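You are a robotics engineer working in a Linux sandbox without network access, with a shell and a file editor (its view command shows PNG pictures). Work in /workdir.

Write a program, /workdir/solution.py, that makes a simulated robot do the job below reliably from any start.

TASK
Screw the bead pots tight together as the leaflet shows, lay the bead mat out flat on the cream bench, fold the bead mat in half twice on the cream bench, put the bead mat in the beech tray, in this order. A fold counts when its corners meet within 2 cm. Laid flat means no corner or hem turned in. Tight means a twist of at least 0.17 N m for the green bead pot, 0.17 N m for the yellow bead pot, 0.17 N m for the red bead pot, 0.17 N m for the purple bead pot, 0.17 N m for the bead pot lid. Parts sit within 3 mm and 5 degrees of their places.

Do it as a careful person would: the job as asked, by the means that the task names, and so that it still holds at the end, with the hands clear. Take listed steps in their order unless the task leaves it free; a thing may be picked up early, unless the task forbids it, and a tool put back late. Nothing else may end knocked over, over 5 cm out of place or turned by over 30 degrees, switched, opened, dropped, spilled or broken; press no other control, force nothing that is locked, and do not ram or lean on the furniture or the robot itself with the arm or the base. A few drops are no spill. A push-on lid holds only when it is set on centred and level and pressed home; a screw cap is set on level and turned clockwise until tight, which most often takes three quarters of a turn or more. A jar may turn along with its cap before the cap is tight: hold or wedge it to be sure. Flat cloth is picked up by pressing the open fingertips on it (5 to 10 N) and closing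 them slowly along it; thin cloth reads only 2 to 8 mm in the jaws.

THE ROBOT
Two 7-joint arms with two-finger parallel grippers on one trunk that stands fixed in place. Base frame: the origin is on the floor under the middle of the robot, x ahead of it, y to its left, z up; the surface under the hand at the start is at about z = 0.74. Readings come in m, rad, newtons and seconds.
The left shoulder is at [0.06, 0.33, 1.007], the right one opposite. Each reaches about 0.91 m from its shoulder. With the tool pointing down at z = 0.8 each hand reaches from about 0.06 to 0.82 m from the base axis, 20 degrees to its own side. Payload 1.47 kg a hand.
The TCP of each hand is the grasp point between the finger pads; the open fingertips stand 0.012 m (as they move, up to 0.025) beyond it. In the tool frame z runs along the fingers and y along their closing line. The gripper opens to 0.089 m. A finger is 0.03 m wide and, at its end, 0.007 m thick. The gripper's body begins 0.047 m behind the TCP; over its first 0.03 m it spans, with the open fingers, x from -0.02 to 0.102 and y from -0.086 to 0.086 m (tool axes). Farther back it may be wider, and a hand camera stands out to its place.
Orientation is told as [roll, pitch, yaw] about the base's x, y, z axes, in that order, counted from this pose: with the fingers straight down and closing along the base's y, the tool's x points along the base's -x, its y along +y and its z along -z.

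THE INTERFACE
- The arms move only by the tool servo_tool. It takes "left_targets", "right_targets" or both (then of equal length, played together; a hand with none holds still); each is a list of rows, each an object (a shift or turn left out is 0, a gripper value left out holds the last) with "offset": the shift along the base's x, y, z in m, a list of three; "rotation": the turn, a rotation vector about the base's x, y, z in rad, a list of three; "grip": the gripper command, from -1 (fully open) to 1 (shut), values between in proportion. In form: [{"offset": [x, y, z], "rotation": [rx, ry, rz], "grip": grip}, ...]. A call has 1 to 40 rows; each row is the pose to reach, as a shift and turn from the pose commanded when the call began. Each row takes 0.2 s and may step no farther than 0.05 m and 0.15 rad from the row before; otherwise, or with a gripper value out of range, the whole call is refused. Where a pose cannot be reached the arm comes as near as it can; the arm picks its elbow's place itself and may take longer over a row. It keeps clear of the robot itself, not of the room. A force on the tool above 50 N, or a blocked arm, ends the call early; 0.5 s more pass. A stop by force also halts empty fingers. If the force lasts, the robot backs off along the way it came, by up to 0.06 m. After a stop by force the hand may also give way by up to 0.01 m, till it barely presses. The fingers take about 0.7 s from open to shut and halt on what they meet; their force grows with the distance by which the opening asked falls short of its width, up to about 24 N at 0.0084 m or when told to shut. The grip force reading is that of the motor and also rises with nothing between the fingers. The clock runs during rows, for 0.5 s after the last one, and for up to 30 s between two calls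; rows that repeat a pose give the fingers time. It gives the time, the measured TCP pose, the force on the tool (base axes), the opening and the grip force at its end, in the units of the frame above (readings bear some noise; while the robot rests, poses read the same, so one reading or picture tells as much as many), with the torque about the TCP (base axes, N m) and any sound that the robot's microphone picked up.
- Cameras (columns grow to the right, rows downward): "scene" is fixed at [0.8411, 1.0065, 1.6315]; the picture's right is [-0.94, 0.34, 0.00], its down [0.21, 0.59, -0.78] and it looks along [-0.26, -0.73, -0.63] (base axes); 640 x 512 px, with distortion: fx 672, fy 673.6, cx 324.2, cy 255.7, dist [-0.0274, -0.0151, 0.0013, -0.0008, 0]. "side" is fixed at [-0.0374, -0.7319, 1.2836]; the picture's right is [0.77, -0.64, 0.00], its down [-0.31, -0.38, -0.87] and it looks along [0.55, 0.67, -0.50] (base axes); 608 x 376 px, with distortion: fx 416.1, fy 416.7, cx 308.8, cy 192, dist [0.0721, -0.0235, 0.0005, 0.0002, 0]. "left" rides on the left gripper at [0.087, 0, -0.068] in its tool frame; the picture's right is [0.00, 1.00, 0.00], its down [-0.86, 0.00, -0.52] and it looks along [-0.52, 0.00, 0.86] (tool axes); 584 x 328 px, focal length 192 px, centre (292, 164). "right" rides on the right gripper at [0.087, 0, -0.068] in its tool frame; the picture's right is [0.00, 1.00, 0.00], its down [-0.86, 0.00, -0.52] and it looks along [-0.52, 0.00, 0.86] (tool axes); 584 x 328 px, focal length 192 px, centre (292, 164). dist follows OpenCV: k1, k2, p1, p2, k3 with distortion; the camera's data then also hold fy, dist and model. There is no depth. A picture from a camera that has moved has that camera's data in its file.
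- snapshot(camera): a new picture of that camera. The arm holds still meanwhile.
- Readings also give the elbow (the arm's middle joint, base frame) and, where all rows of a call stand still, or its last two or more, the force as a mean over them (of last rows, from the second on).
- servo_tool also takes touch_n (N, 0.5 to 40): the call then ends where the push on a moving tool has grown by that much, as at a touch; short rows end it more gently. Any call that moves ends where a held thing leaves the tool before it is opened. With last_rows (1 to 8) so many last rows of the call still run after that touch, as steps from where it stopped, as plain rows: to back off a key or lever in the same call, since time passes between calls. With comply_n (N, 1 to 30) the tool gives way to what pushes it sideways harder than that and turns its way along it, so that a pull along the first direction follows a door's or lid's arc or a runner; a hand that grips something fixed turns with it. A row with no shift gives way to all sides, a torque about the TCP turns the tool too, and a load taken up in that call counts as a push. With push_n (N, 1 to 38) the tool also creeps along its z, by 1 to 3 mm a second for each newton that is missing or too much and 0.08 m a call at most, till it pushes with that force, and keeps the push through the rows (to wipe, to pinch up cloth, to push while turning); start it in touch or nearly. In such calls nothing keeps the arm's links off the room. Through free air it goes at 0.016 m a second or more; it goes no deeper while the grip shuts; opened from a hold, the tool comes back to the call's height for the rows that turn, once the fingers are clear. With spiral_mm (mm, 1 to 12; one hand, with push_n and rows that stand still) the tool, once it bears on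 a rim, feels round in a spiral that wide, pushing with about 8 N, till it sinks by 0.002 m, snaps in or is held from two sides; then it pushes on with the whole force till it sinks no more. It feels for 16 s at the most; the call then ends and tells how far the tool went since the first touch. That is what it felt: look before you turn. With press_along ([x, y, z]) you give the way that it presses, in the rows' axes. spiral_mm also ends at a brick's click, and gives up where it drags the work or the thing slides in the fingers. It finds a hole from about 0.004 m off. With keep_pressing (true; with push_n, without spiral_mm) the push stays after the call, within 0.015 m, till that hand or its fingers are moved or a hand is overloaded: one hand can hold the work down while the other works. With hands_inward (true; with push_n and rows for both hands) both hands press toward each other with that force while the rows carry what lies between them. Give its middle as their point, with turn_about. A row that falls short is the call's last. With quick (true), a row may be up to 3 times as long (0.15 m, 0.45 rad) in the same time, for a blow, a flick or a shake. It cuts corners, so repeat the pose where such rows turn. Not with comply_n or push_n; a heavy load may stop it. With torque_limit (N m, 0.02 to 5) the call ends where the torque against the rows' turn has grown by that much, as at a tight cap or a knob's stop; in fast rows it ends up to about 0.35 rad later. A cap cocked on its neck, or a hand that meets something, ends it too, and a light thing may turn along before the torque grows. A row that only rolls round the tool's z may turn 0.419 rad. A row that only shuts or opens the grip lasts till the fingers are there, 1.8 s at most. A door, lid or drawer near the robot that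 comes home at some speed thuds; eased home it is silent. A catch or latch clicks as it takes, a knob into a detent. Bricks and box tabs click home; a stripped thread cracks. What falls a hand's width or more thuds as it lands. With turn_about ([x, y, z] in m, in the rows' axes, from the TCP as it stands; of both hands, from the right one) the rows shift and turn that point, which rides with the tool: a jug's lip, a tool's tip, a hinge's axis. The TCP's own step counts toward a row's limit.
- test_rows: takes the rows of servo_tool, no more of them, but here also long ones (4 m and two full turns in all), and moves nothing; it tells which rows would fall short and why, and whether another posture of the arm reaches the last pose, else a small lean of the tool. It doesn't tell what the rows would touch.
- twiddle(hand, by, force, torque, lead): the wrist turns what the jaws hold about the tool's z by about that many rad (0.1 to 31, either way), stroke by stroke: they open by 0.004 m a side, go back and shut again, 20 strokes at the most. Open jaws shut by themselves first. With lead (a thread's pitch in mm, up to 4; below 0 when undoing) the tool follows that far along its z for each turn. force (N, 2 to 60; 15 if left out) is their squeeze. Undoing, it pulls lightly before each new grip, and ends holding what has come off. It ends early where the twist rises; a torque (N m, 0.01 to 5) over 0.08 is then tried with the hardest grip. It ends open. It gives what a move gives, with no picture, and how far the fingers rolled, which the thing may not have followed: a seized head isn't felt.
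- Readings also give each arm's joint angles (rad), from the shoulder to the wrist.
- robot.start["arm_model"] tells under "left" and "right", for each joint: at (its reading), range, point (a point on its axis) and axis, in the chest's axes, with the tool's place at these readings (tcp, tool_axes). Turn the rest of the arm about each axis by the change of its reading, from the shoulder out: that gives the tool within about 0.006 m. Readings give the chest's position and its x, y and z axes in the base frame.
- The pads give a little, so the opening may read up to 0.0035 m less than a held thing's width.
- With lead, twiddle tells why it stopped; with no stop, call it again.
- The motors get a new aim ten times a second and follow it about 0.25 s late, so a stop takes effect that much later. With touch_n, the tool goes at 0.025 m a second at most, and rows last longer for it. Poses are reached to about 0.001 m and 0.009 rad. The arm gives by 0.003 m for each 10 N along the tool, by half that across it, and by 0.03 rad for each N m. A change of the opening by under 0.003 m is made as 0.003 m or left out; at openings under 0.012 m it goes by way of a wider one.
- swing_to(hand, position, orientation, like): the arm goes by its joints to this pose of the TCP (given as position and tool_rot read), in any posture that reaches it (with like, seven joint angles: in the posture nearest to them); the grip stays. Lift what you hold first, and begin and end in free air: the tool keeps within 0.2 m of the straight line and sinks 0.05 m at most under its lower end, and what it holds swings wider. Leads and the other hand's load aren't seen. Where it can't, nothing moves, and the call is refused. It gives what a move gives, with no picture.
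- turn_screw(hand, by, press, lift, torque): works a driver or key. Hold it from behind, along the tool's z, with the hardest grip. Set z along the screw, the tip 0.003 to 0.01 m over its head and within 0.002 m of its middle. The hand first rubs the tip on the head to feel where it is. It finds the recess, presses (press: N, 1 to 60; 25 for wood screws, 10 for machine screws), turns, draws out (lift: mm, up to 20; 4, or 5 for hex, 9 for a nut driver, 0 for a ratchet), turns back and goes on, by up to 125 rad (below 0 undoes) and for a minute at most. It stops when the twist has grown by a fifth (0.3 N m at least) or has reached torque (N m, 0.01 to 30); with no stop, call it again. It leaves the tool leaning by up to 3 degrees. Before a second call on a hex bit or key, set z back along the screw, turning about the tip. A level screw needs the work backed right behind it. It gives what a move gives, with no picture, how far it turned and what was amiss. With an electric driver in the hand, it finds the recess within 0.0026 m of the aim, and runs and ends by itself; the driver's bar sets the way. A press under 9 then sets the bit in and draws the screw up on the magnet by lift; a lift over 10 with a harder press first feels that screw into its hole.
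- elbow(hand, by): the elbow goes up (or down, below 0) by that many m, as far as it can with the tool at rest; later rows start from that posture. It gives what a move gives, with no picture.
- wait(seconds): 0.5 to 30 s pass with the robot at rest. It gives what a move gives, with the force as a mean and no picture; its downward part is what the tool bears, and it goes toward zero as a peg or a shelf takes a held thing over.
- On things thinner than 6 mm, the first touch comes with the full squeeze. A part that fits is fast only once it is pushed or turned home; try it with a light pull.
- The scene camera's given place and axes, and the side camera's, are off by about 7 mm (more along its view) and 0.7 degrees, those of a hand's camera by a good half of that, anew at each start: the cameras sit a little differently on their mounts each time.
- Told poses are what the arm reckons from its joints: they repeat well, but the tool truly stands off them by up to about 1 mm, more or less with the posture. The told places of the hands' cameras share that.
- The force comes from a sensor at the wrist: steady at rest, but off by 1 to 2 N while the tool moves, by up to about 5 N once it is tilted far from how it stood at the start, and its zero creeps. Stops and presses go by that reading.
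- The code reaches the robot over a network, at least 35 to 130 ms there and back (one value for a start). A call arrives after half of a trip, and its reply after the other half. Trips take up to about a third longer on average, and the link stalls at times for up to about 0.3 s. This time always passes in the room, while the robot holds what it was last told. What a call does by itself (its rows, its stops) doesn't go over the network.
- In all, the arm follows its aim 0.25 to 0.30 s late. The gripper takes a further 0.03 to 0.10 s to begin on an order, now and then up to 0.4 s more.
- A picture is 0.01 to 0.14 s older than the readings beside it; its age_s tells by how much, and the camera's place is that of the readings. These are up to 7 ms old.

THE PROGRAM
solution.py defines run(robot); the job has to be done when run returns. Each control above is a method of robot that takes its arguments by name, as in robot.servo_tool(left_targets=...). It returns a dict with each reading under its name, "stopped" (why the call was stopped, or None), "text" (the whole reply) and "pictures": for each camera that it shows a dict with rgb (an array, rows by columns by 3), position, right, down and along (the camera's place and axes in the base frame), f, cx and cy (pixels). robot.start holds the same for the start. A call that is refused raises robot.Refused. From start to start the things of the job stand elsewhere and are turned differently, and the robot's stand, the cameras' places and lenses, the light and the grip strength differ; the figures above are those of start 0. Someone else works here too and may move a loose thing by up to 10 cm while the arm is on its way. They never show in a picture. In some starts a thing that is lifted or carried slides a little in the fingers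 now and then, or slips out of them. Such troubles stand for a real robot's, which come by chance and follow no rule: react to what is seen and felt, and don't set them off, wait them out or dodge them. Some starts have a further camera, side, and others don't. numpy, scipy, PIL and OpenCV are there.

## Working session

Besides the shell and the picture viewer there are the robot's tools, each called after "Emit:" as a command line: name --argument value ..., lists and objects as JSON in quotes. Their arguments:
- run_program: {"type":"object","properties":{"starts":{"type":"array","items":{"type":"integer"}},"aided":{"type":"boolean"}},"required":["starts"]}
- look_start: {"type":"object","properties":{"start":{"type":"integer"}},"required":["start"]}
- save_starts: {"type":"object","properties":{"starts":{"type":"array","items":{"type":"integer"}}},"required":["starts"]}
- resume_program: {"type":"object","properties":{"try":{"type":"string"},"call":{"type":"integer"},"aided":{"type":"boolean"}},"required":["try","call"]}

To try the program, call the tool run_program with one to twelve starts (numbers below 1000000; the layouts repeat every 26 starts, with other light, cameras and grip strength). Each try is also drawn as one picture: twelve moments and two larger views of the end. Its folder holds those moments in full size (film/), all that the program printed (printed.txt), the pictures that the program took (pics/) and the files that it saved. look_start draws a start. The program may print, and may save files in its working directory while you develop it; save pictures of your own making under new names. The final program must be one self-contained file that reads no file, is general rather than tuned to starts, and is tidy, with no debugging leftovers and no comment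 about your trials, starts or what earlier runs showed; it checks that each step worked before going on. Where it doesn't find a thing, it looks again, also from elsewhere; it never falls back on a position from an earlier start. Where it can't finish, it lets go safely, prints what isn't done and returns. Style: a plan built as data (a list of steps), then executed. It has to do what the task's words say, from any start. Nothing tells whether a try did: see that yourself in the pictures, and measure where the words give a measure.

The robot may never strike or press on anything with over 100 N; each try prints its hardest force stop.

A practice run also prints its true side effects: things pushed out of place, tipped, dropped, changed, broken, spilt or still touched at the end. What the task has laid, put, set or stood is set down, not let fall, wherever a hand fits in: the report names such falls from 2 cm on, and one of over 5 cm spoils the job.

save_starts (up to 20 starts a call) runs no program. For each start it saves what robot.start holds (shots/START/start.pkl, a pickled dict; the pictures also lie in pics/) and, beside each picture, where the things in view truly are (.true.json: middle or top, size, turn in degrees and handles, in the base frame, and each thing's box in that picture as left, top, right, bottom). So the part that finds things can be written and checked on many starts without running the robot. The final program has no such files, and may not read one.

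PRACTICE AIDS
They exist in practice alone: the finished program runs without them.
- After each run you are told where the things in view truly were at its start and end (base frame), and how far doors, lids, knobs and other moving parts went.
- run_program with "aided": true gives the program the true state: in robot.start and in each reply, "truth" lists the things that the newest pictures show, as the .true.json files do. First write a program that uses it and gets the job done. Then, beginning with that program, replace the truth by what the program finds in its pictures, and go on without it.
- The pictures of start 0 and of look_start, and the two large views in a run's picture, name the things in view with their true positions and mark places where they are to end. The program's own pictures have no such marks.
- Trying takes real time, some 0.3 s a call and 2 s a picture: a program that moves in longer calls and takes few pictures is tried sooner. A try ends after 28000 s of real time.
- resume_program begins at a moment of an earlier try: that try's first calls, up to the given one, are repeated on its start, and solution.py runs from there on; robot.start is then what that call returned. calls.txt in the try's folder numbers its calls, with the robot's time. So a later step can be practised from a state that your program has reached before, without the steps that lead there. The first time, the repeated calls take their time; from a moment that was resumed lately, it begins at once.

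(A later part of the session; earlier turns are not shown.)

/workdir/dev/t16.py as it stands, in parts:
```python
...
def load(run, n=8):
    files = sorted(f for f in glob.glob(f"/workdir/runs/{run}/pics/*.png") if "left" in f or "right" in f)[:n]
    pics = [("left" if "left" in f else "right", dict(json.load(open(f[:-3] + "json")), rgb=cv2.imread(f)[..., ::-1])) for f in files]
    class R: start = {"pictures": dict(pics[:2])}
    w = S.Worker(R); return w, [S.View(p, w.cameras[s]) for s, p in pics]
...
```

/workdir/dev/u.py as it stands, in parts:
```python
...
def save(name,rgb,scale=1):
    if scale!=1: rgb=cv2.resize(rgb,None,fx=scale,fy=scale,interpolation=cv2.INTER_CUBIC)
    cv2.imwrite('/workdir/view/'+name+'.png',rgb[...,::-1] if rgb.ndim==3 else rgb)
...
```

Emit:
run_program --starts '[100,101,102,103,104,105,106,107,108,109,110,111]' --aided false

```text
start 100: the program ran to its end; ended at 1481 s after 772 calls; force stops 0; side effects: none; picture: runs/099_start100/film.png
truly, at the start (base frame, m): blue bead pot middle [0.556, -0.064, 0.756], turned 85.0 degrees; green bead pot middle [0.535, -0.203, 0.756], turned 103.0 degrees; yellow bead pot middle [0.604, 0.233, 0.756], turned -150.0 degrees; red bead pot middle [0.469, -0.09, 0.756], turned 167.0 degrees; purple bead pot middle [0.525, 0.021, 0.756], turned -99.0 degrees; bead pot lid middle [0.536, 0.145, 0.747], turned -20.0 degrees; bead mat middle [0.373, 0.22, 0.755], its own corners [[0.402, 0.361, 0.742], [0.403, 0.237, 0.742], [0.378, 0.174, 0.778], [0.469, 0.24, 0.741]], 31% lying open; cream bench top [0.537, -0.09, 0.74], turned -90.0 degrees; beech tray top [0.418, -0.386, 0.745], turned -90.0 degrees; beech tray middle [0.418, -0.386, 0.752], turned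 -90.0 degrees; bead pot leaflet middle [0.73, -0.076, 0.873], turned -90.0 degrees
truly, at the end (base frame, m): blue bead pot middle [0.692, 0.43, 0.756], turned 0.0 degrees; green bead pot middle [0.692, 0.43, 0.782], turned 99.0 degrees; yellow bead pot middle [0.692, 0.43, 0.808], turned 141.0 degrees; red bead pot middle [0.692, 0.43, 0.834], turned 84.0 degrees; purple bead pot middle [0.692, 0.43, 0.86], turned -162.0 degrees; bead pot lid middle [0.692, 0.43, 0.877], turned -114.0 degrees; bead mat middle [0.388, -0.143, 0.754], its own corners [[0.373, 0.005, 0.747], [0.427, -0.116, 0.757], [0.477, -0.148, 0.741], [0.358, -0.007, 0.751]], 28% lying open; cream bench top [0.537, -0.09, 0.74], turned -90.0 degrees; beech tray top [0.419, -0.387, 0.745], turned -90.0 degrees; bead pot leaflet middle [0.73, -0.076, 0.873], turned -90.0 degrees; beech tray middle [0.419, -0.387, 0.752], turned -90.0 degrees
0 s: find the things on the bench
10 s: stand the blue bead pot in the open
68 s: screw on the green bead pot
108 s: screw on the yellow bead pot
158 s: screw on the red bead pot
203 s: screw on the purple bead pot
254 s: screw on the bead pot lid
298 s: tighten the tower and stand it aside
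377 s: lay the bead mat out flat
731 s: fold the bead mat once
772 s: fold the bead mat again
832 s: put the bead mat in the tray
Laying the bead mat out again: a move was refused (0.4020999999999999 is not a number from -0.4 to 0.4).
888 s: lay the bead mat out flat
1262 s: fold the bead mat once
1303 s: fold the bead mat again
1365 s: put the bead mat in the tray
Laying the bead mat out again: the corners of the fold do not meet.
1440 s: lay the bead mat out flat
Stopped: the time set for the job is up. Not done: lay the bead mat out flat; fold the bead mat once; fold the bead mat again; put the bead mat in the tray.

start 101: the program ran to its end; ended at 1519 s after 747 calls; force stops 0; side effects: none; picture: runs/099_start101/film.png
truly, at the start (base frame, m): blue bead pot middle [0.55, -0.062, 0.756], turned 51.0 degrees; green bead pot middle [0.633, -0.023, 0.756], turned 21.0 degrees; yellow bead pot middle [0.603, 0.06, 0.756], turned -82.0 degrees; red bead pot middle [0.647, -0.124, 0.756], turned 78.0 degrees; purple bead pot middle [0.734, -0.186, 0.756], turned 19.0 degrees; bead pot lid middle [0.697, 0.23, 0.747], turned -74.0 degrees; bead mat middle [0.516, 0.267, 0.757], its own corners [[0.55, 0.408, 0.746], [0.554, 0.275, 0.741], [0.507, 0.217, 0.78], [0.601, 0.283, 0.741]], 31% lying open; cream bench top [0.687, -0.04, 0.74], turned -90.0 degrees; beech tray top [0.589, -0.41, 0.745], turned -74.0 degrees; beech tray middle [0.589, -0.41, 0.752], turned -74.0 degrees
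truly, at the end (base frame, m): blue bead pot middle [0.7, 0.502, 0.756], turned -22.0 degrees; green bead pot middle [0.7, 0.502, 0.782], turned -36.0 degrees; yellow bead pot middle [0.7, 0.502, 0.808], turned -141.0 degrees; red bead pot middle [0.7, 0.502, 0.834], turned 138.0 degrees; purple bead pot middle [0.7, 0.502, 0.86], turned -25.0 degrees; bead pot lid middle [0.7, 0.502, 0.877], turned -144.0 degrees; bead mat middle [0.532, -0.001, 0.746], its own corners [[0.519, -0.038, 0.743], [0.42, -0.16, 0.745], [0.654, -0.143, 0.746], [0.618, 0.153, 0.744]], 64% lying open; cream bench top [0.687, -0.04, 0.74], turned -90.0 degrees; beech tray top [0.589, -0.407, 0.745], turned -74.0 degrees; bead pot leaflet middle [0.879, -0.066, 0.873], turned -90.0 degrees; beech tray middle [0.589, -0.407, 0.752], turned -74.0 degrees
0 s: find the things on the bench
11 s: stand the blue bead pot in the open
11 s: screw on the green bead pot
65 s: screw on the yellow bead pot
113 s: screw on the red bead pot
165 s: screw on the purple bead pot
213 s: screw on the bead pot lid
266 s: tighten the tower and stand it aside
348 s: lay the bead mat out flat
675 s: fold the bead mat once
711 s: fold the bead mat again
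772 s: put the bead mat in the tray
Laying the bead mat out again: the corners of the fold do not meet.
779 s: lay the bead mat out flat
Stopped: the time set for the job is up. Not done: lay the bead mat out flat; fold the bead mat once; fold the bead mat again; put the bead mat in the tray.

start 102: the program ran to its end; ended at 306 s after 177 calls; force stops 0; side effects: none; picture: runs/099_start102/film.png
truly, at the start (base frame, m): blue bead pot middle [0.564, 0.201, 0.756], turned -75.0 degrees; green bead pot middle [0.606, -0.085, 0.756], turned 103.0 degrees; yellow bead pot middle [0.526, 0.016, 0.756], turned -61.0 degrees; red bead pot middle [0.48, -0.132, 0.756], turned 54.0 degrees; purple bead pot middle [0.641, -0.323, 0.756], turned -69.0 degrees; bead pot lid middle [0.654, 0.228, 0.747], turned -94.0 degrees; bead mat middle [0.369, 0.285, 0.76], its own corners [[0.369, 0.401, 0.741], [0.417, 0.296, 0.749], [0.377, 0.229, 0.78], [0.404, 0.34, 0.744]], 23% lying open; cream bench top [0.587, -0.04, 0.74], turned -90.0 degrees; beech tray top [0.432, -0.36, 0.745], turned -87.0 degrees; beech tray middle [0.432, -0.36, 0.752], turned -87.0 degrees; bead pot leaflet middle [0.781, -0.059, 0.873], turned -91.0 degrees
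truly, at the end (base frame, m): blue bead pot middle [0.499, 0.161, 0.756], turned -105.0 degrees; green bead pot middle [0.499, 0.161, 0.782], turned 107.0 degrees; yellow bead pot middle [0.444, 0.103, 0.756], turned -62.0 degrees; red bead pot middle [0.48, -0.132, 0.756], turned 54.0 degrees; purple bead pot middle [0.641, -0.323, 0.756], turned -69.0 degrees; bead pot lid middle [0.654, 0.228, 0.747], turned -94.0 degrees; bead mat middle [0.369, 0.285, 0.76], its own corners [[0.369, 0.401, 0.741], [0.417, 0.296, 0.749], [0.377, 0.229, 0.78], [0.404, 0.34, 0.744]], 23% lying open; cream bench top [0.587, -0.04, 0.74], turned -90.0 degrees; beech tray top [0.432, -0.36, 0.745], turned -87.0 degrees; beech tray middle [0.432, -0.36, 0.752], turned -87.0 degrees
0 s: find the things on the bench
10 s: stand the blue bead pot in the open
36 s: screw on the green bead pot
84 s: screw on the yellow bead pot
Stopped: the yellow bead pot would not go on. Not done: screw on the yellow bead pot; screw on the red bead pot; screw on the purple bead pot; screw on the bead pot lid; tighten the tower and stand it aside; lay the bead mat out flat; fold the bead mat once; fold the bead mat again; put the bead mat in the tray.

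start 103: the program ran to its end; ended at 1048 s after 572 calls; force stops 0; side effects: none; picture: runs/099_start103/film.png
truly, at the start (base frame, m): blue bead pot middle [0.416, -0.099, 0.756], turned -55.0 degrees; green bead pot middle [0.575, -0.136, 0.756], turned -139.0 degrees; yellow bead pot middle [0.595, 0.097, 0.756], turned -75.0 degrees; red bead pot middle [0.497, -0.035, 0.756], turned 76.0 degrees; purple bead pot middle [0.571, -0.228, 0.756], turned -40.0 degrees; bead pot lid middle [0.577, 0.188, 0.747], turned 52.0 degrees; bead mat middle [0.386, 0.121, 0.758], its own corners [[0.367, 0.241, 0.749], [0.424, 0.151, 0.741], [0.396, 0.066, 0.78], [0.485, 0.148, 0.741]], 26% lying open; cream bench top [0.587, -0.09, 0.74], turned -90.0 degrees; beech tray top [0.446, -0.437, 0.745], turned -97.0 degrees; beech tray middle [0.446, -0.437, 0.752], turned -97.0 degrees; bead pot leaflet middle [0.763, -0.165, 0.873], turned -88.0 degrees
truly, at the end (base frame, m): blue bead pot middle [0.716, 0.43, 0.756], turned 167.0 degrees; green bead pot middle [0.716, 0.43, 0.782], turned 130.0 degrees; yellow bead pot middle [0.716, 0.43, 0.808], turned 160.0 degrees; red bead pot middle [0.716, 0.43, 0.834], turned -40.0 degrees; purple bead pot middle [0.716, 0.43, 0.86], turned -152.0 degrees; bead pot lid middle [0.716, 0.43, 0.877], turned -61.0 degrees; bead mat middle [0.454, -0.417, 0.751], its own corners [[0.541, -0.363, 0.747], [0.543, -0.367, 0.753], [0.54, -0.367, 0.755], [0.538, -0.366, 0.746]], 26% lying open; cream bench top [0.587, -0.09, 0.74], turned -90.0 degrees; beech tray top [0.446, -0.435, 0.745], turned -97.0 degrees; beech tray middle [0.446, -0.435, 0.752], turned -97.0 degrees; bead pot leaflet middle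 [0.763, -0.165, 0.873], turned -88.0 degrees
0 s: find the things on the bench
10 s: stand the blue bead pot in the open
10 s: screw on the green bead pot
98 s: screw on the yellow bead pot
151 s: screw on the red bead pot
196 s: screw on the purple bead pot
243 s: screw on the bead pot lid
296 s: tighten the tower and stand it aside
382 s: lay the bead mat out flat
757 s: fold the bead mat once
919 s: fold the bead mat again
976 s: put the bead mat in the tray
The job is done.

start 104: the program ran to its end; ended at 1485 s after 739 calls; force stops 0; side effects: none; picture: runs/099_start104/film.png
truly, at the start (base frame, m): blue bead pot middle [0.578, 0.153, 0.756], turned 87.0 degrees; green bead pot middle [0.674, -0.043, 0.756], turned 127.0 degrees; yellow bead pot middle [0.494, 0.053, 0.756], turned -48.0 degrees; red bead pot middle [0.559, -0.067, 0.756], turned -78.0 degrees; purple bead pot middle [0.683, -0.25, 0.756], turned 137.0 degrees; bead pot lid middle [0.775, 0.319, 0.747], turned 41.0 degrees; bead mat middle [0.519, 0.259, 0.76], its own corners [[0.529, 0.393, 0.741], [0.552, 0.29, 0.741], [0.532, 0.222, 0.785], [0.523, 0.31, 0.795]], 25% lying open; cream bench top [0.637, -0.04, 0.74], turned -90.0 degrees; beech tray top [0.488, -0.334, 0.745], turned -86.0 degrees; beech tray middle [0.488, -0.334, 0.752], turned -86.0 degrees; bead pot leaflet middle [0.831, -0.04, 0.873], turned -90.0 degrees
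truly, at the end (base frame, m): blue bead pot middle [0.716, 0.395, 0.756], turned 45.0 degrees; green bead pot middle [0.716, 0.395, 0.782], turned 92.0 degrees; yellow bead pot middle [0.716, 0.395, 0.808], turned -100.0 degrees; red bead pot middle [0.716, 0.395, 0.834], turned -132.0 degrees; purple bead pot middle [0.716, 0.395, 0.86], turned 90.0 degrees; bead pot lid middle [0.716, 0.395, 0.877], turned -32.0 degrees; bead mat middle [0.501, 0.044, 0.745], its own corners [[0.578, 0.212, 0.78], [0.371, -0.026, 0.741], [0.561, -0.173, 0.741], [0.391, 0.129, 0.741]], 52% lying open; cream bench top [0.637, -0.04, 0.74], turned -90.0 degrees; beech tray top [0.488, -0.332, 0.745], turned -86.0 degrees; bead pot leaflet middle [0.831, -0.04, 0.873], turned -90.0 degrees; beech tray middle [0.488, -0.332, 0.752], turned -86.0 degrees
0 s: find the things on the bench
11 s: stand the blue bead pot in the open
38 s: screw on the green bead pot
88 s: screw on the yellow bead pot
137 s: screw on the red bead pot
183 s: screw on the purple bead pot
229 s: screw on the bead pot lid
298 s: tighten the tower and stand it aside
381 s: lay the bead mat out flat
572 s: fold the bead mat once
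614 s: fold the bead mat again
669 s: put the bead mat in the tray
Laying the bead mat out again: the corners of the fold do not meet.
676 s: lay the bead mat out flat
1018 s: fold the bead mat once
1059 s: fold the bead mat again
1114 s: put the bead mat in the tray
Laying the bead mat out again: the corners of the fold do not meet.
1187 s: lay the bead mat out flat
Stopped: the time set for the job is up. Not done: lay the bead mat out flat; fold the bead mat once; fold the bead mat again; put the bead mat in the tray.

start 105: the program ran to its end; ended at 1483 s after 791 calls; force stops 0; side effects: none; picture: runs/099_start105/film.png
truly, at the start (base frame, m): blue bead pot middle [0.68, 0.045, 0.756], turned 33.0 degrees; green bead pot middle [0.55, -0.114, 0.756], turned 75.0 degrees; yellow bead pot middle [0.698, -0.042, 0.756], turned 26.0 degrees; red bead pot middle [0.708, -0.189, 0.756], turned -26.0 degrees; purple bead pot middle [0.742, -0.351, 0.756], turned -1.0 degrees; bead pot lid middle [0.685, 0.227, 0.747], turned 114.0 degrees; bead mat middle [0.5, 0.12, 0.758], its own corners [[0.559, 0.247, 0.741], [0.541, 0.131, 0.741], [0.497, 0.084, 0.777], [0.529, 0.149, 0.784]], 28% lying open; cream bench top [0.687, -0.14, 0.74], turned -90.0 degrees; beech tray top [0.556, -0.384, 0.745], turned -85.0 degrees; beech tray middle [0.556, -0.384, 0.752], turned -85.0 degrees
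truly, at the end (base frame, m): blue bead pot middle [0.72, 0.326, 0.756], turned -128.0 degrees; green bead pot middle [0.72, 0.326, 0.782], turned -78.0 degrees; yellow bead pot middle [0.72, 0.326, 0.808], turned -32.0 degrees; red bead pot middle [0.72, 0.326, 0.834], turned -69.0 degrees; purple bead pot middle [0.72, 0.326, 0.86], turned -35.0 degrees; bead pot lid middle [0.72, 0.326, 0.877], turned 48.0 degrees; bead mat middle [0.585, -0.02, 0.748], its own corners [[0.486, -0.119, 0.75], [0.598, 0.133, 0.744], [0.492, 0.128, 0.747], [0.587, -0.132, 0.741]], 47% lying open; cream bench top [0.687, -0.14, 0.74], turned -90.0 degrees; beech tray top [0.556, -0.384, 0.745], turned -85.0 degrees; bead pot leaflet middle [0.881, -0.14, 0.873], turned -90.0 degrees; beech tray middle [0.556, -0.384, 0.752], turned -85.0 degrees
0 s: find the things on the bench
11 s: stand the blue bead pot in the open
36 s: screw on the green bead pot
95 s: screw on the yellow bead pot
139 s: screw on the red bead pot
184 s: screw on the purple bead pot
231 s: screw on the bead pot lid
282 s: tighten the tower and stand it aside
365 s: lay the bead mat out flat
896 s: fold the bead mat once
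936 s: fold the bead mat again
993 s: put the bead mat in the tray
Laying the bead mat out again: the corners of the fold do not meet.
1071 s: lay the bead mat out flat
Stopped: the time set for the job is up. Not done: lay the bead mat out flat; fold the bead mat once; fold the bead mat again; put the bead mat in the tray.

start 106: the program ran to its end; ended at 1522 s after 786 calls; force stops 0; side effects: none; picture: runs/099_start106/film.png
truly, at the start (base frame, m): blue bead pot middle [0.668, 0.109, 0.756], turned 114.0 degrees; green bead pot middle [0.621, -0.127, 0.756], turned 78.0 degrees; yellow bead pot middle [0.643, 0.021, 0.756], turned -63.0 degrees; red bead pot middle [0.664, 0.211, 0.756], turned -163.0 degrees; purple bead pot middle [0.708, -0.066, 0.756], turned -142.0 degrees; bead pot lid middle [0.889, 0.181, 0.747], turned 157.0 degrees; bead mat middle [0.476, 0.213, 0.756], its own corners [[0.436, 0.335, 0.76], [0.511, 0.237, 0.75], [0.395, 0.079, 0.746], [0.574, 0.27, 0.741]], 35% lying open; cream bench top [0.687, -0.09, 0.74], turned -90.0 degrees; beech tray top [0.606, -0.341, 0.745], turned -82.0 degrees
truly, at the end (base frame, m): blue bead pot middle [0.721, 0.355, 0.756], turned 78.0 degrees; green bead pot middle [0.721, 0.355, 0.782], turned 56.0 degrees; yellow bead pot middle [0.721, 0.355, 0.808], turned -104.0 degrees; red bead pot middle [0.721, 0.355, 0.834], turned 162.0 degrees; purple bead pot middle [0.721, 0.355, 0.86], turned 170.0 degrees; bead pot lid middle [0.721, 0.355, 0.877], turned 76.0 degrees; bead mat middle [0.588, 0.032, 0.744], its own corners [[0.572, -0.117, 0.741], [0.693, 0.203, 0.741], [0.486, 0.213, 0.741], [0.477, -0.136, 0.741]], 74% lying open; cream bench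 top [0.687, -0.09, 0.74], turned -90.0 degrees; beech tray top [0.606, -0.341, 0.745], turned -82.0 degrees; bead pot leaflet middle [0.868, -0.097, 0.873], turned -90.0 degrees; beech tray middle [0.606, -0.341, 0.752], turned -82.0 degrees
0 s: find the things on the bench
11 s: stand the blue bead pot in the open
39 s: screw on the green bead pot
86 s: screw on the yellow bead pot
136 s: screw on the red bead pot
182 s: screw on the purple bead pot
256 s: screw on the bead pot lid
324 s: tighten the tower and stand it aside
405 s: lay the bead mat out flat
Stopped: the time set for the job is up. Not done: lay the bead mat out flat; fold the bead mat once; fold the bead mat again; put the bead mat in the tray.

start 107: the program ran to its end; ended at 1496 s after 741 calls; force stops 0; side effects: none; picture: runs/099_start107/film.png
truly, at the start (base frame, m): blue bead pot middle [0.586, -0.075, 0.756], turned -98.0 degrees; green bead pot middle [0.694, -0.182, 0.756], turned -168.0 degrees; yellow bead pot middle [0.716, -0.08, 0.756], turned 20.0 degrees; red bead pot middle [0.596, -0.255, 0.756], turned -42.0 degrees; purple bead pot middle [0.69, -0.378, 0.756], turned -164.0 degrees; bead pot lid middle [0.71, 0.155, 0.747], turned -143.0 degrees; bead mat middle [0.479, 0.052, 0.755], its own corners [[0.543, 0.172, 0.741], [0.522, 0.071, 0.741], [0.475, 0.009, 0.767], [0.555, 0.026, 0.741]], 28% lying open; cream bench top [0.687, -0.19, 0.74], turned -90.0 degrees; beech tray top [0.642, -0.579, 0.745], turned -73.0 degrees; beech tray middle [0.642, -0.579, 0.752], turned -73.0 degrees
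truly, at the end (base frame, m): blue bead pot middle [0.719, 0.335, 0.756], turned 173.0 degrees; green bead pot middle [0.719, 0.335, 0.782], turned 112.0 degrees; yellow bead pot middle [0.719, 0.335, 0.808], turned -112.0 degrees; red bead pot middle [0.719, 0.335, 0.834], turned -125.0 degrees; purple bead pot middle [0.719, 0.335, 0.86], turned -175.0 degrees; bead pot lid middle [0.719, 0.335, 0.877], turned 136.0 degrees; bead mat middle [0.556, -0.018, 0.742], its own corners [[0.437, -0.197, 0.741], [0.429, 0.157, 0.741], [0.682, 0.15, 0.741], [0.659, -0.193, 0.749]], 96% lying open; cream bench top [0.687, -0.19, 0.74], turned -90.0 degrees; beech tray top [0.643, -0.579, 0.745], turned -73.0 degrees; bead pot leaflet middle [0.881, -0.19, 0.873], turned -90.0 degrees
0 s: find the things on the bench
17 s: stand the blue bead pot in the open
41 s: screw on the green bead pot
90 s: screw on the yellow bead pot
153 s: screw on the red bead pot
198 s: screw on the purple bead pot
240 s: screw on the bead pot lid
289 s: tighten the tower and stand it aside
371 s: lay the bead mat out flat
640 s: fold the bead mat once
683 s: fold the bead mat again
740 s: put the bead mat in the tray
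Laying the bead mat out again: the corners of the fold do not meet.
820 s: lay the bead mat out flat
1102 s: fold the bead mat once
1142 s: fold the bead mat again
1197 s: put the bead mat in the tray
Laying the bead mat out again: the corners of the fold do not meet.
1205 s: lay the bead mat out flat
Stopped: the time set for the job is up. Not done: lay the bead mat out flat; fold the bead mat once; fold the bead mat again; put the bead mat in the tray.

start 108: the program ran to its end; ended at 1504 s after 838 calls; force stops 0; side effects: none; picture: runs/099_start108/film.png
truly, at the start (base frame, m): blue bead pot middle [0.572, 0.007, 0.756], turned 175.0 degrees; green bead pot middle [0.719, -0.16, 0.756], turned -52.0 degrees; yellow bead pot middle [0.727, -0.063, 0.756], turned -70.0 degrees; red bead pot middle [0.604, 0.11, 0.756], turned 15.0 degrees; purple bead pot middle [0.552, -0.066, 0.756], turned 10.0 degrees; bead pot lid middle [0.767, 0.317, 0.747], turned 141.0 degrees; bead mat middle [0.5, 0.252, 0.756], its own corners [[0.497, 0.38, 0.765], [0.536, 0.26, 0.755], [0.409, 0.133, 0.781], [0.587, 0.322, 0.741]], 34% lying open; cream bench top [0.687, -0.04, 0.74], turned -90.0 degrees; beech tray top [0.586, -0.394, 0.745], turned -72.0 degrees; beech tray middle [0.586, -0.394, 0.752], turned -72.0 degrees
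truly, at the end (base frame, m): blue bead pot middle [0.696, 0.511, 0.756], turned 73.0 degrees; green bead pot middle [0.696, 0.511, 0.782], turned -43.0 degrees; yellow bead pot middle [0.696, 0.511, 0.808], turned -149.0 degrees; red bead pot middle [0.696, 0.511, 0.834], turned -83.0 degrees; purple bead pot middle [0.696, 0.511, 0.86], turned -87.0 degrees; bead pot lid middle [0.696, 0.511, 0.877], turned 55.0 degrees; bead mat middle [0.595, 0.0, 0.744], its own corners [[0.5, 0.182, 0.741], [0.49, -0.172, 0.748], [0.615, -0.165, 0.743], [0.62, 0.167, 0.751]], 70% lying open; cream bench top [0.687, -0.04, 0.74], turned -90.0 degrees; beech tray top [0.586, -0.392, 0.745], turned -71.0 degrees; bead pot leaflet middle [0.881, -0.04, 0.873], turned -90.0 degrees; beech tray middle [0.586, -0.392, 0.752], turned -71.0 degrees
0 s: find the things on the bench
23 s: stand the blue bead pot in the open
52 s: screw on the green bead pot
127 s: screw on the yellow bead pot
205 s: screw on the red bead pot
258 s: screw on the purple bead pot
303 s: screw on the bead pot lid
370 s: tighten the tower and stand it aside
448 s: lay the bead mat out flat
1096 s: fold the bead mat once
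1170 s: fold the bead mat again
1230 s: put the bead mat in the tray
Laying the bead mat out again: the corners of the fold do not meet.
1238 s: lay the bead mat out flat
Stopped: the time set for the job is up. Not done: lay the bead mat out flat; fold the bead mat once; fold the bead mat again; put the bead mat in the tray.

start 109: the program ran to its end; ended at 1501 s after 759 calls; force stops 0; side effects: none; picture: runs/099_start109/film.png
truly, at the start (base frame, m): blue bead pot middle [0.638, 0.153, 0.756], turned -109.0 degrees; green bead pot middle [0.578, -0.086, 0.756], turned -146.0 degrees; yellow bead pot middle [0.689, 0.062, 0.756], turned -84.0 degrees; red bead pot middle [0.68, -0.05, 0.756], turned 56.0 degrees; purple bead pot middle [0.627, -0.207, 0.756], turned 16.0 degrees; bead pot lid middle [0.676, 0.235, 0.747], turned -96.0 degrees; bead mat middle [0.501, 0.263, 0.758], its own corners [[0.486, 0.387, 0.765], [0.543, 0.294, 0.741], [0.506, 0.221, 0.778], [0.516, 0.294, 0.783]], 24% lying open; cream bench top [0.687, -0.04, 0.74], turned -90.0 degrees; beech tray top [0.54, -0.404, 0.745], turned -82.0 degrees; beech tray middle [0.54, -0.404, 0.752], turned -82.0 degrees
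truly, at the end (base frame, m): blue bead pot middle [0.696, 0.511, 0.756], turned 120.0 degrees; green bead pot middle [0.696, 0.511, 0.782], turned 94.0 degrees; yellow bead pot middle [0.696, 0.511, 0.808], turned -175.0 degrees; red bead pot middle [0.696, 0.511, 0.834], turned -44.0 degrees; purple bead pot middle [0.696, 0.511, 0.86], turned 19.0 degrees; bead pot lid middle [0.696, 0.511, 0.877], turned -135.0 degrees; bead mat middle [0.559, 0.001, 0.743], its own corners [[0.69, 0.173, 0.741], [0.657, -0.15, 0.741], [0.425, -0.174, 0.741], [0.447, 0.178, 0.741]], 90% lying open; cream bench top [0.687, -0.04, 0.74], turned -90.0 degrees; beech tray top [0.54, -0.405, 0.745], turned -82.0 degrees; bead pot leaflet middle [0.863, -0.074, 0.873], turned -95.0 degrees; beech tray middle [0.54, -0.405, 0.752], turned -82.0 degrees
0 s: find the things on the bench
10 s: stand the blue bead pot in the open
36 s: screw on the green bead pot
83 s: screw on the yellow bead pot
133 s: screw on the red bead pot
180 s: screw on the purple bead pot
225 s: screw on the bead pot lid
277 s: tighten the tower and stand it aside
349 s: lay the bead mat out flat
502 s: fold the bead mat once
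542 s: fold the bead mat again
601 s: put the bead mat in the tray
Laying the bead mat out again: the corners of the fold do not meet.
683 s: lay the bead mat out flat
Stopped: the time set for the job is up. Not done: lay the bead mat out flat; fold the bead mat once; fold the bead mat again; put the bead mat in the tray.

start 110: the program ran to its end; ended at 1573 s after 816 calls; force stops 0; side effects: none; picture: runs/099_start110/film.png
truly, at the start (base frame, m): blue bead pot middle [0.617, 0.024, 0.756], turned -98.0 degrees; green bead pot middle [0.53, -0.075, 0.756], turned -45.0 degrees; yellow bead pot middle [0.623, 0.273, 0.756], turned -58.0 degrees; red bead pot middle [0.6, 0.109, 0.756], turned -76.0 degrees; purple bead pot middle [0.619, -0.123, 0.756], turned -105.0 degrees; bead pot lid middle [0.51, 0.072, 0.747], turned -37.0 degrees; bead mat middle [0.411, 0.301, 0.756], its own corners [[0.393, 0.424, 0.759], [0.455, 0.324, 0.745], [0.415, 0.253, 0.768], [0.493, 0.348, 0.741]], 28% lying open; cream bench top [0.587, -0.04, 0.74], turned -90.0 degrees; beech tray top [0.518, -0.37, 0.745], turned -101.0 degrees; beech tray middle [0.518, -0.37, 0.752], turned -101.0 degrees
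truly, at the end (base frame, m): blue bead pot middle [0.699, 0.5, 0.756], turned 173.0 degrees; green bead pot middle [0.699, 0.5, 0.782], turned -122.0 degrees; yellow bead pot middle [0.699, 0.5, 0.808], turned -155.0 degrees; red bead pot middle [0.699, 0.5, 0.834], turned -166.0 degrees; purple bead pot middle [0.699, 0.5, 0.86], turned -165.0 degrees; bead pot lid middle [0.699, 0.5, 0.877], turned -107.0 degrees; bead mat middle [0.527, -0.342, 0.754], its own corners [[0.584, -0.272, 0.746], [0.612, -0.295, 0.749], [0.618, -0.293, 0.747], [0.581, -0.274, 0.748]], 26% lying open; cream bench top [0.587, -0.04, 0.74], turned -90.0 degrees; beech tray top [0.518, -0.366, 0.745], turned -102.0 degrees; beech tray middle [0.518, -0.366, 0.752], turned -102.0 degrees; bead pot leaflet middle [0.781, -0.04, 0.873], turned -90.0 degrees
0 s: find the things on the bench
11 s: stand the blue bead pot in the open
40 s: screw on the green bead pot
82 s: screw on the yellow bead pot
134 s: screw on the red bead pot
181 s: screw on the purple bead pot
230 s: screw on the bead pot lid
282 s: tighten the tower and stand it aside
368 s: lay the bead mat out flat
1020 s: fold the bead mat once
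1061 s: fold the bead mat again
1120 s: put the bead mat in the tray
Laying the bead mat out again: the corners of the fold do not meet.
1126 s: lay the bead mat out flat
1394 s: fold the bead mat once
1436 s: fold the bead mat again
1494 s: put the bead mat in the tray
Laying the bead mat out again: the corners of the fold do not meet.
1571 s: lay the bead mat out flat
Stopped: the time set for the job is up. Not done: lay the bead mat out flat; fold the bead mat once; fold the bead mat again; put the bead mat in the tray.

start 111: the program ran to its end; ended at 432 s after 266 calls; force stops 0; side effects: none; picture: runs/099_start111/film.png
truly, at the start (base frame, m): blue bead pot middle [0.53, -0.156, 0.756], turned -96.0 degrees; green bead pot middle [0.562, -0.325, 0.756], turned -161.0 degrees; yellow bead pot middle [0.413, -0.141, 0.756], turned -90.0 degrees; red bead pot middle [0.503, 0.036, 0.756], turned 82.0 degrees; purple bead pot middle [0.409, -0.246, 0.756], turned -166.0 degrees; bead pot lid middle [0.516, 0.122, 0.747], turned 47.0 degrees; bead mat middle [0.337, 0.106, 0.757], its own corners [[0.37, 0.243, 0.743], [0.377, 0.114, 0.741], [0.332, 0.056, 0.763], [0.417, 0.148, 0.741]], 30% lying open; cream bench top [0.537, -0.19, 0.74], turned -90.0 degrees; beech tray top [0.437, -0.53, 0.745], turned -95.0 degrees; beech tray middle [0.437, -0.53, 0.752], turned -95.0 degrees; bead pot leaflet middle [0.728, -0.174, 0.873], turned -89.0 degrees
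truly, at the end (base frame, m): blue bead pot middle [0.533, -0.107, 0.756], turned -29.0 degrees; green bead pot middle [0.533, -0.107, 0.782], turned -59.0 degrees; yellow bead pot middle [0.533, -0.107, 0.808], turned 32.0 degrees; red bead pot middle [0.533, -0.107, 0.834], turned -160.0 degrees; purple bead pot middle [0.533, -0.107, 0.861], turned -20.0 degrees; bead pot lid middle [0.356, -0.736, 0.747], turned 36.0 degrees; bead mat middle [0.337, 0.106, 0.757], its own corners [[0.37, 0.243, 0.743], [0.377, 0.114, 0.741], [0.332, 0.056, 0.763], [0.417, 0.148, 0.741]], 30% lying open; cream bench top [0.537, -0.19, 0.74], turned -90.0 degrees; beech tray top [0.437, -0.53, 0.745], turned -95.0 degrees; bead pot leaflet middle [0.728, -0.174, 0.873], turned -89.0 degrees
0 s: find the things on the bench
10 s: stand the blue bead pot in the open
37 s: screw on the green bead pot
80 s: screw on the yellow bead pot
125 s: screw on the red bead pot
173 s: screw on the purple bead pot
218 s: screw on the bead pot lid
Stopped: the blue bead pot is nowhere to be seen. Not done: screw on the bead pot lid; tighten the tower and stand it aside; lay the bead mat out flat; fold the bead mat once; fold the bead mat again; put the bead mat in the tray.
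```

```bash
cd /workdir/runs; head -5 099_start100/calls.txt; ls 099_start100/pics | head -5; cat > /tmp/mo.py <<'EOF'
import re,glob,json,numpy as np,cv2,os
from PIL import Image
ev=[(100,1365,1440),(104,1114,1187),(105,993,1071),(107,740,820),(109,601,683),(110,1494,1571),(103,976,1048)]
ev2=[(101,779),(104,676),(107,1205),(108,1238),(110,1126)]
def calls(s):
    return [(int(l.split()[0]),float(l.split()[1]),l.split()[3]) for l in open(f'099_start{s}/calls.txt') if l.split() and l.split()[0].isdigit()]
def top(p,h):
    j=json.load(open(p.replace('.png','.json')));rgb=np.asarray(Image.open(p).convert('RGB'))
    o=np.array(j['position']);F=np.array([j['right'],j['down'],j['along']])
    def g(c,r,cell):
        X,Y=np.meshgrid(c[0]+np.arange(r,-r,-cell),c[1]+np.arange(r,-r,-cell),indexing='ij');P=np.stack([X,Y,0*X+0.74+h],-1)
        l=(P-o)@F.T;px=(np.array([j['cx'],j['cy']])+j['f']*l[...,:2]/np.maximum(l[...,2:],1e-3)).astype(np.float32)
        return cv2.remap(rgb,px,None,cv2.INTER_CUBIC),X,Y
    im,X,Y=g((0.5,-0.15),0.5,0.004);f=im.astype(int);m=(f[...,2]>f[...,0]*1.8+5)&(f[...,2]>40)
    m=cv2.morphologyEx(m.astype(np.uint8),cv2.MORPH_OPEN,np.ones((9,9),np.uint8))>0
    if m.sum()<50: return None
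    return cv2.convertScaleAbs(g((np.median(X[m]),np.median(Y[m])),0.12,0.24/200)[0][:200,:200],alpha=1.5)
def at(s,t0,t1,h,first):
    c=[n for n,t,k in calls(s) if k=='snapshot' and t0<=t<=t1]
    ps=[f'099_start{s}/pics/{n:03d}_right.png' for n in c]; ps=[p for p in ps if os.path.exists(p)]
    for p in (ps if first else ps[::-1]):
        im=top(p,h)
        if im is not None:
            im=im.copy();cv2.putText(im,f'{s}:{os.path.basename(p)[:3]}',(2,14),0,0.5,(255,0,0),1);return im
    return np.zeros((200,200,3),np.uint8)
r0=[at(s,a,a+9,0.002,True) for s,a,b in ev]; r1=[at(s,a+20,b-25,0.002,False) for s,a,b in ev]; r2=[at(s,b-15,b+0.6,0.009,True) for s,a,b in ev]
r3=[at(s,b-8,b+0.6,0.002,True) for s,b in ev2]+[np.zeros((200,200,3),np.uint8)]*2
Image.fromarray(np.vstack([np.hstack(r) for r in (r0,r1,r2,r3)])).save('/tmp/v.png')
EOF
python3 /tmp/mo.py
```

```text
1 2.1 s servo_tool
2 2.1 s snapshot
3 2.2 s snapshot
4 4.2 s servo_tool
5 6.2 s servo_tool
000_left.json
000_left.png
000_right.json
000_right.png
000_scene.json
```

View /tmp/v.png

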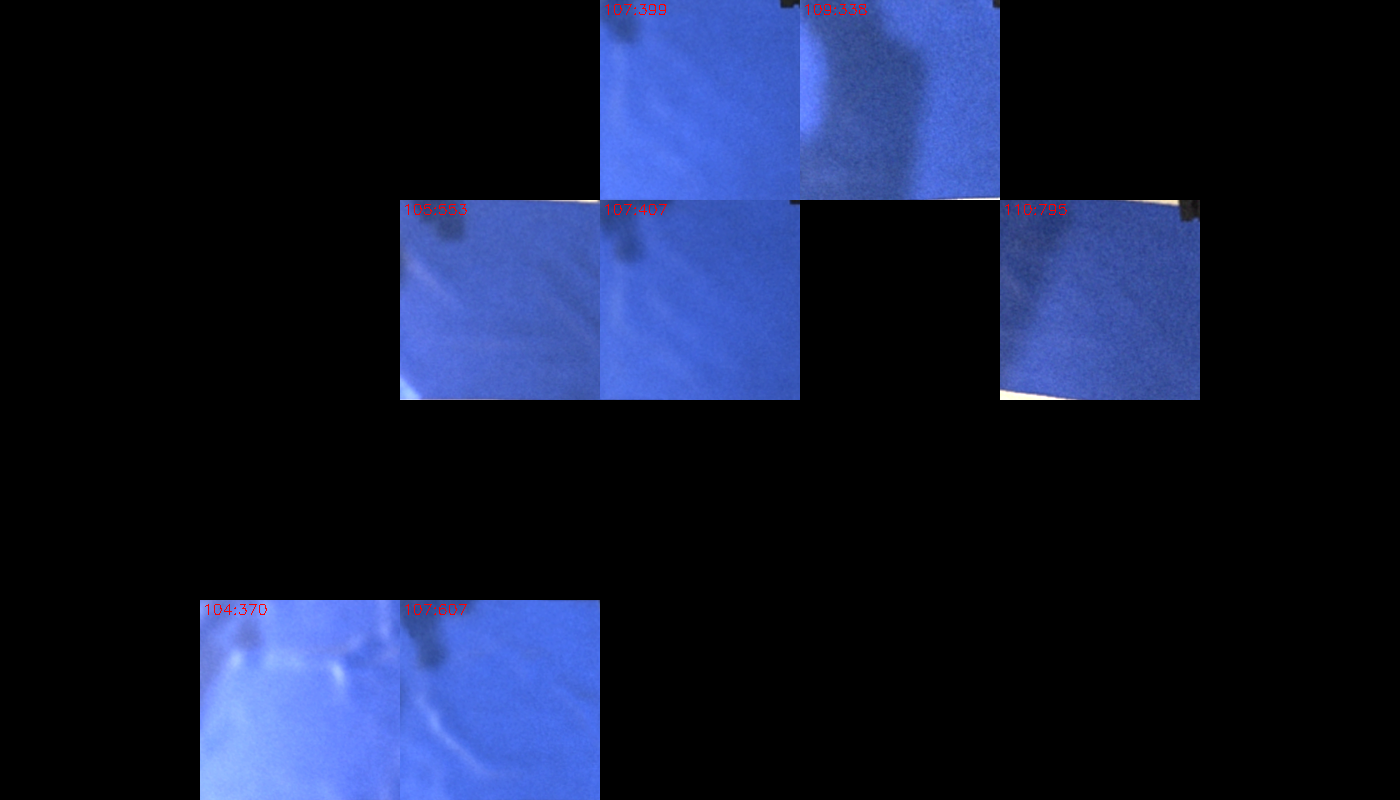

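```bash
cd /workdir/dev; sed -n 1,214p src/60_pots.py
```

```text
# ---------------------------------------------------------------- the bead pots

NECK, POT_WEIGHT = 0.003, 0.56
SEATING_TWIST, TIGHT_TWIST = 0.07, 0.33
LID_DEPTH, POT_DEPTH, TOWER_DEPTH, TOWER_LIFT = 0.010, 0.023, 0.030, 0.05
HOLDER = Pose(above((0.0, 0.0), TOWER_LIFT + 0.006), math.radians(-100), math.radians(78), FULL_OPENING)


def grip_depth(scene, part):
    """How far down from its top the fingertips hold a part, or the tower."""
    return LID_DEPTH if part is LID else TOWER_DEPTH if scene.top_of(part)[0] is LID else POT_DEPTH


def hang_of(scene, part, pitch=0.0):
    """How far under the TCP the foot of a held part, or of the tower, is."""
    tips = tip_length(2 * POT_RADIUS) * math.cos(pitch) + 0.015 * abs(math.sin(pitch))
    return scene.height(part) - grip_depth(scene, part) + tips


def grasps(worker, part, sides, pitches=(0.0,), liked=None):
    """The grasps that have room around a part, as (cost, side, pose), the best first."""
    scene, found = worker.scene, []
    xy = scene.places[part]
    for side in sides:
        low, high = yaw_range(side, xy)
        poses = [Pose(above(xy, hang_of(scene, part, pitch)), yaw, pitch, width)
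                 for pitch in pitches for width in (0.074, 0.062) for yaw in np.linspace(low, high, 23)]
        for pose in poses:
            if reaches(side, pose, pose.raised(0.06)):
                balls = hand_balls([pose, pose.raised(0.03), pose.raised(0.06)], pose.width)
                gap, mat_gap = scene.gap(balls, part).min(), scene.mat_gap(balls).min()
                sight_line = np.array([*above(xy - 0.045 * toward(pose.yaw), 0.02), 0.015])
                hidden = min(scene.gap(sight_line, part), scene.mat_gap(sight_line[None])[0]) < 0
                turn = abs(pose.yaw - (liked(side) if liked else worker.arms.pose(side).yaw))
                cost = (200 * max(0.02 - gap, 0) + 120 * max(0.015 - mat_gap, 0) + 0.3 * turn + 2 * abs(pose.pitch)
                        + (pose.width < 0.07) + 2 * hidden + 2 * dist(SHOULDER[side][:2], xy))
                found += [(cost, side, pose)] * bool(gap > 0.005)
    return sorted(found, key=lambda grasp: grasp[0])


def pick(worker, part, choices):
    """Takes a part or the tower by the best of choices(); returns the hand, or None if there is no choice."""
    arms, scene = worker.arms, worker.scene
    for _ in range(8):
        if part not in scene.places:
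            worker.search(part)
        if not (found := choices()):
            return None
        _, side, pose = found[0]
        worker.rest(other_side(side))
        worker.travel(side, pose.raised(0.06))
        xy = worker.locate(side, part)
        note("hover", part.name, side, round(pose.yaw, 2), pose.pitch, pose.width, xy, off(part, xy))  # dev
        if xy is None:
            worker.search(part)
            continue
        pose = pose.over(xy)
        if dist(xy, arms.at(side)[:2]) > 0.015 or scene.gap(hand_balls([pose], pose.width), part).min() < 0.003:
            continue
        arms.go(side, pose.raised(grip_depth(scene, part) + 0.008), settle=1)
        xy = None if arms.go(side, pose, step=0.01, touch_n=8) else worker.locate(side, part, close=True)
        note("down", xy, off(part, xy), arms.now["stopped"])  # dev
        if xy is not None and dist(xy, pose.at[:2]) < 0.007:
            arms.go_exactly(side, pose.over(xy))
            if abs(arms.grip(side, 0.0) - 2 * POT_RADIUS) < 0.004:
                worker.hang[side] = arms.pose(side).height
                worker.moved(part)
                return side
            arms.grip(side, pose.width)
        arms.go(side, arms.pose(side).raised(0.06))
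    raise Trouble(f"the {part.name} could not be taken")


def holds(worker, side):
    return worker.hang[side] > 0 and worker.arms.opening(side) > 2 * POT_RADIUS - 0.005


def let_go(worker, side, width=0.07):
    arms = worker.arms
    arms.ease(side)
    arms.grip(side, width)
    worker.hang[side] = 0.0
    arms.go(side, arms.pose(side).raised(0.055))


def carry(worker, side, part, goal):
    """Carries what a hand holds to a pose; if it is lost on the way, its likely place is noted."""
    arms = worker.arms
    stopped = worker.travel(side, goal)
    if holds(worker, side):
        return not stopped
    note("lost", part.name, arms.at(side), stopped)  # dev
    worker.hang[side] = 0.0
    worker.moved(part, arms.at(side))
    arms.go(side, arms.pose(side).raised(0.05, width=FULL_OPENING))
    worker.search(part)
    return False


def put_down(worker, side, part, xy):
    """Sets what a hand holds on the bench; returns whether it got there."""
    arms = worker.arms
    pose, hang = arms.pose(side), worker.hang[side]
    low, high = yaw_range(side, xy)
    poses = [pose.over(xy, hang + 0.025, yaw=yaw) for yaw in np.linspace(low, high, 23)]
    gaps = worker.scene.gap(hand_balls([pose.raised(-0.025) for pose in poses], 0.07)).min(1)
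    costs = [200 * max(0.025 - gap, 0) + 0.3 * abs(goal.yaw - pose.yaw) + 99 * (not reaches(side, goal))
             for goal, gap in zip(poses, gaps)]
    if not carry(worker, side, part, poses[np.argmin(costs)]) and not holds(worker, side):
        return False
    arms.go(side, arms.pose(side).raised(-0.037), step=0.004, touch_n=3)
    worker.moved(part, arms.at(side))
    let_go(worker, side)
    return dist(worker.scene.places[part], xy) < 0.02


def upright_reach(side, xy, margin=0.025):
    """Whether a hand reaches a place (or places) with its fingers down, from the bench to over the tower."""
    return np.minimum(*(spare_reach(side, above(xy, height)) for height in (0.03, 0.22))) > margin


def hands_for(xy):
    return [side for side in SIDES if upright_reach(side, xy, REACH_MARGIN)]


def free_place(scene, part, side, site, near):
    """A place with room, in the reach of this hand and of one that reaches the tower's site."""
    points = scene.grid.points
    served = np.any([upright_reach(hand, points) for hand in hands_for(site)], axis=0)
    away = np.linalg.norm(points - site, axis=-1)
    score = (np.minimum(scene.room(points, part), 0.06) + np.minimum(away, 0.14)
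             - 0.05 * np.linalg.norm(points - near, axis=-1) - ~(served & upright_reach(side, points)))
    return scene.grid.best(score)[0]


def shift(worker, part, site):
    """Moves a part that is hard to get at, or in the way, to an open place."""
    side = pick(worker, part, lambda: grasps(worker, part, SIDES, (0.0, 0.35, -0.35, 0.6, 0.8, 1.0)))
    if side is None:
        raise Trouble(f"no hand can get at the {part.name}")
    put_down(worker, side, part, free_place(worker.scene, part, side, site, worker.arms.at(side)[:2]))


def choose_site(scene):
    """Where the tower is built: with room for the turning hand, and in reach along with the parts."""
    points, blue = scene.grid.points, scene.places[BLUE]
    reach = {side: upright_reach(side, points, 0.035) for side in SIDES}
    fixed = np.min([scene.leaflet.outside(points) - 0.10, scene.tray.outside(points) - 0.05, scene.from_mat - 0.06,
                    -scene.bench.outside(points) - 0.07, points[..., 0] - 0.32], axis=0)
    cost = 100 * np.maximum(-fixed, 0) + 50 * ~reach["left"] + 0.6 * (np.linalg.norm(points - blue, axis=-1) > 0.004)
    for part, xy in scene.places.items():
        away = np.linalg.norm(points - xy, axis=-1)
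        served = np.any([reach[side] & (spare_reach(side, above(xy, 0.03)) > 0.02) for side in SIDES], axis=0)
        cost += 1.2 * ~served + 0.3 * away
        if part is not BLUE:
            cost += 1.5 * (away < room_needed(part)) + 8 * np.maximum(0.14 - away, 0)
    return scene.grid.best(-cost)[0]


def room_needed(part):
    """How far from the tower a part must stand to be fetched when its turn comes."""
    return (0.0, 0.075, 0.085, 0.10, 0.105, 0.105)[TOWER.index(part)]


def stand_base(worker):
    """Clears a site for the tower and stands the lowest pot on it."""
    scene = worker.scene
    site = choose_site(scene)
    note("site", site, {p.name[:3]: round(dist(xy, site), 3) for p, xy in scene.places.items()})  # dev
    for _ in range(12):
        near = [part for part in TOWER[1:] if dist(scene.places[part], site) < room_needed(part) - 0.005]
        if near:
            shift(worker, near[0], site)
        elif dist(scene.places[BLUE], site) < 0.012:
            return
        elif side := pick(worker, BLUE, lambda: grasps(worker, BLUE, hands_for(site))):
            put_down(worker, side, BLUE, site)
        else:
            shift(worker, BLUE, site)
    raise Trouble("no site could be cleared for the tower")


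def screwing_yaw(side, xy):
    """The yaw from which a hand can turn farthest clockwise."""
    return yaw_range(side, xy)[1] - 0.1


def line_up(worker, side, part):
    """Brings the held part exactly over the tower; returns whether it did."""
    arms, scene = worker.arms, worker.scene
    hang = worker.hang[side]
    for _ in range(6):
        xy = scene.places[BLUE]
        if side not in hands_for(xy):
            return False
        over = Pose(above(xy, scene.height(BLUE) + hang + 0.026), screwing_yaw(side, xy))
        if dist(arms.at(side), over.at) > 0.012 and not carry(worker, side, part, over):
            return False
        xy = worker.locate(side, BLUE, close=True)
        held, contrast = Outline(worker.look(side), [part], arms.at(side)[:2], arms.pose(side).height - hang).fit(0.006)
        note("line up", xy, off(BLUE, xy), "held", (held - arms.at(side)[:2]) * 1000, off(part, held), contrast)  # dev
        slid = (held - arms.at(side)[:2]) @ toward(over.yaw)
        if xy is None or contrast < 0.12 or abs(slid) > 0.003 or not holds(worker, side):
            return False
        if dist(xy, held) < 0.012:
            arms.go_exactly(side, over.over(xy - slid * toward(over.yaw)))
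            return True
    return False


def tower_hangs(worker, side, height, alone):
    """Lifts the held part off a height; if the tower comes along, stands that down again and says so."""
    arms = worker.arms
    pose = arms.pose(side).over(arms.at(side), height)
```

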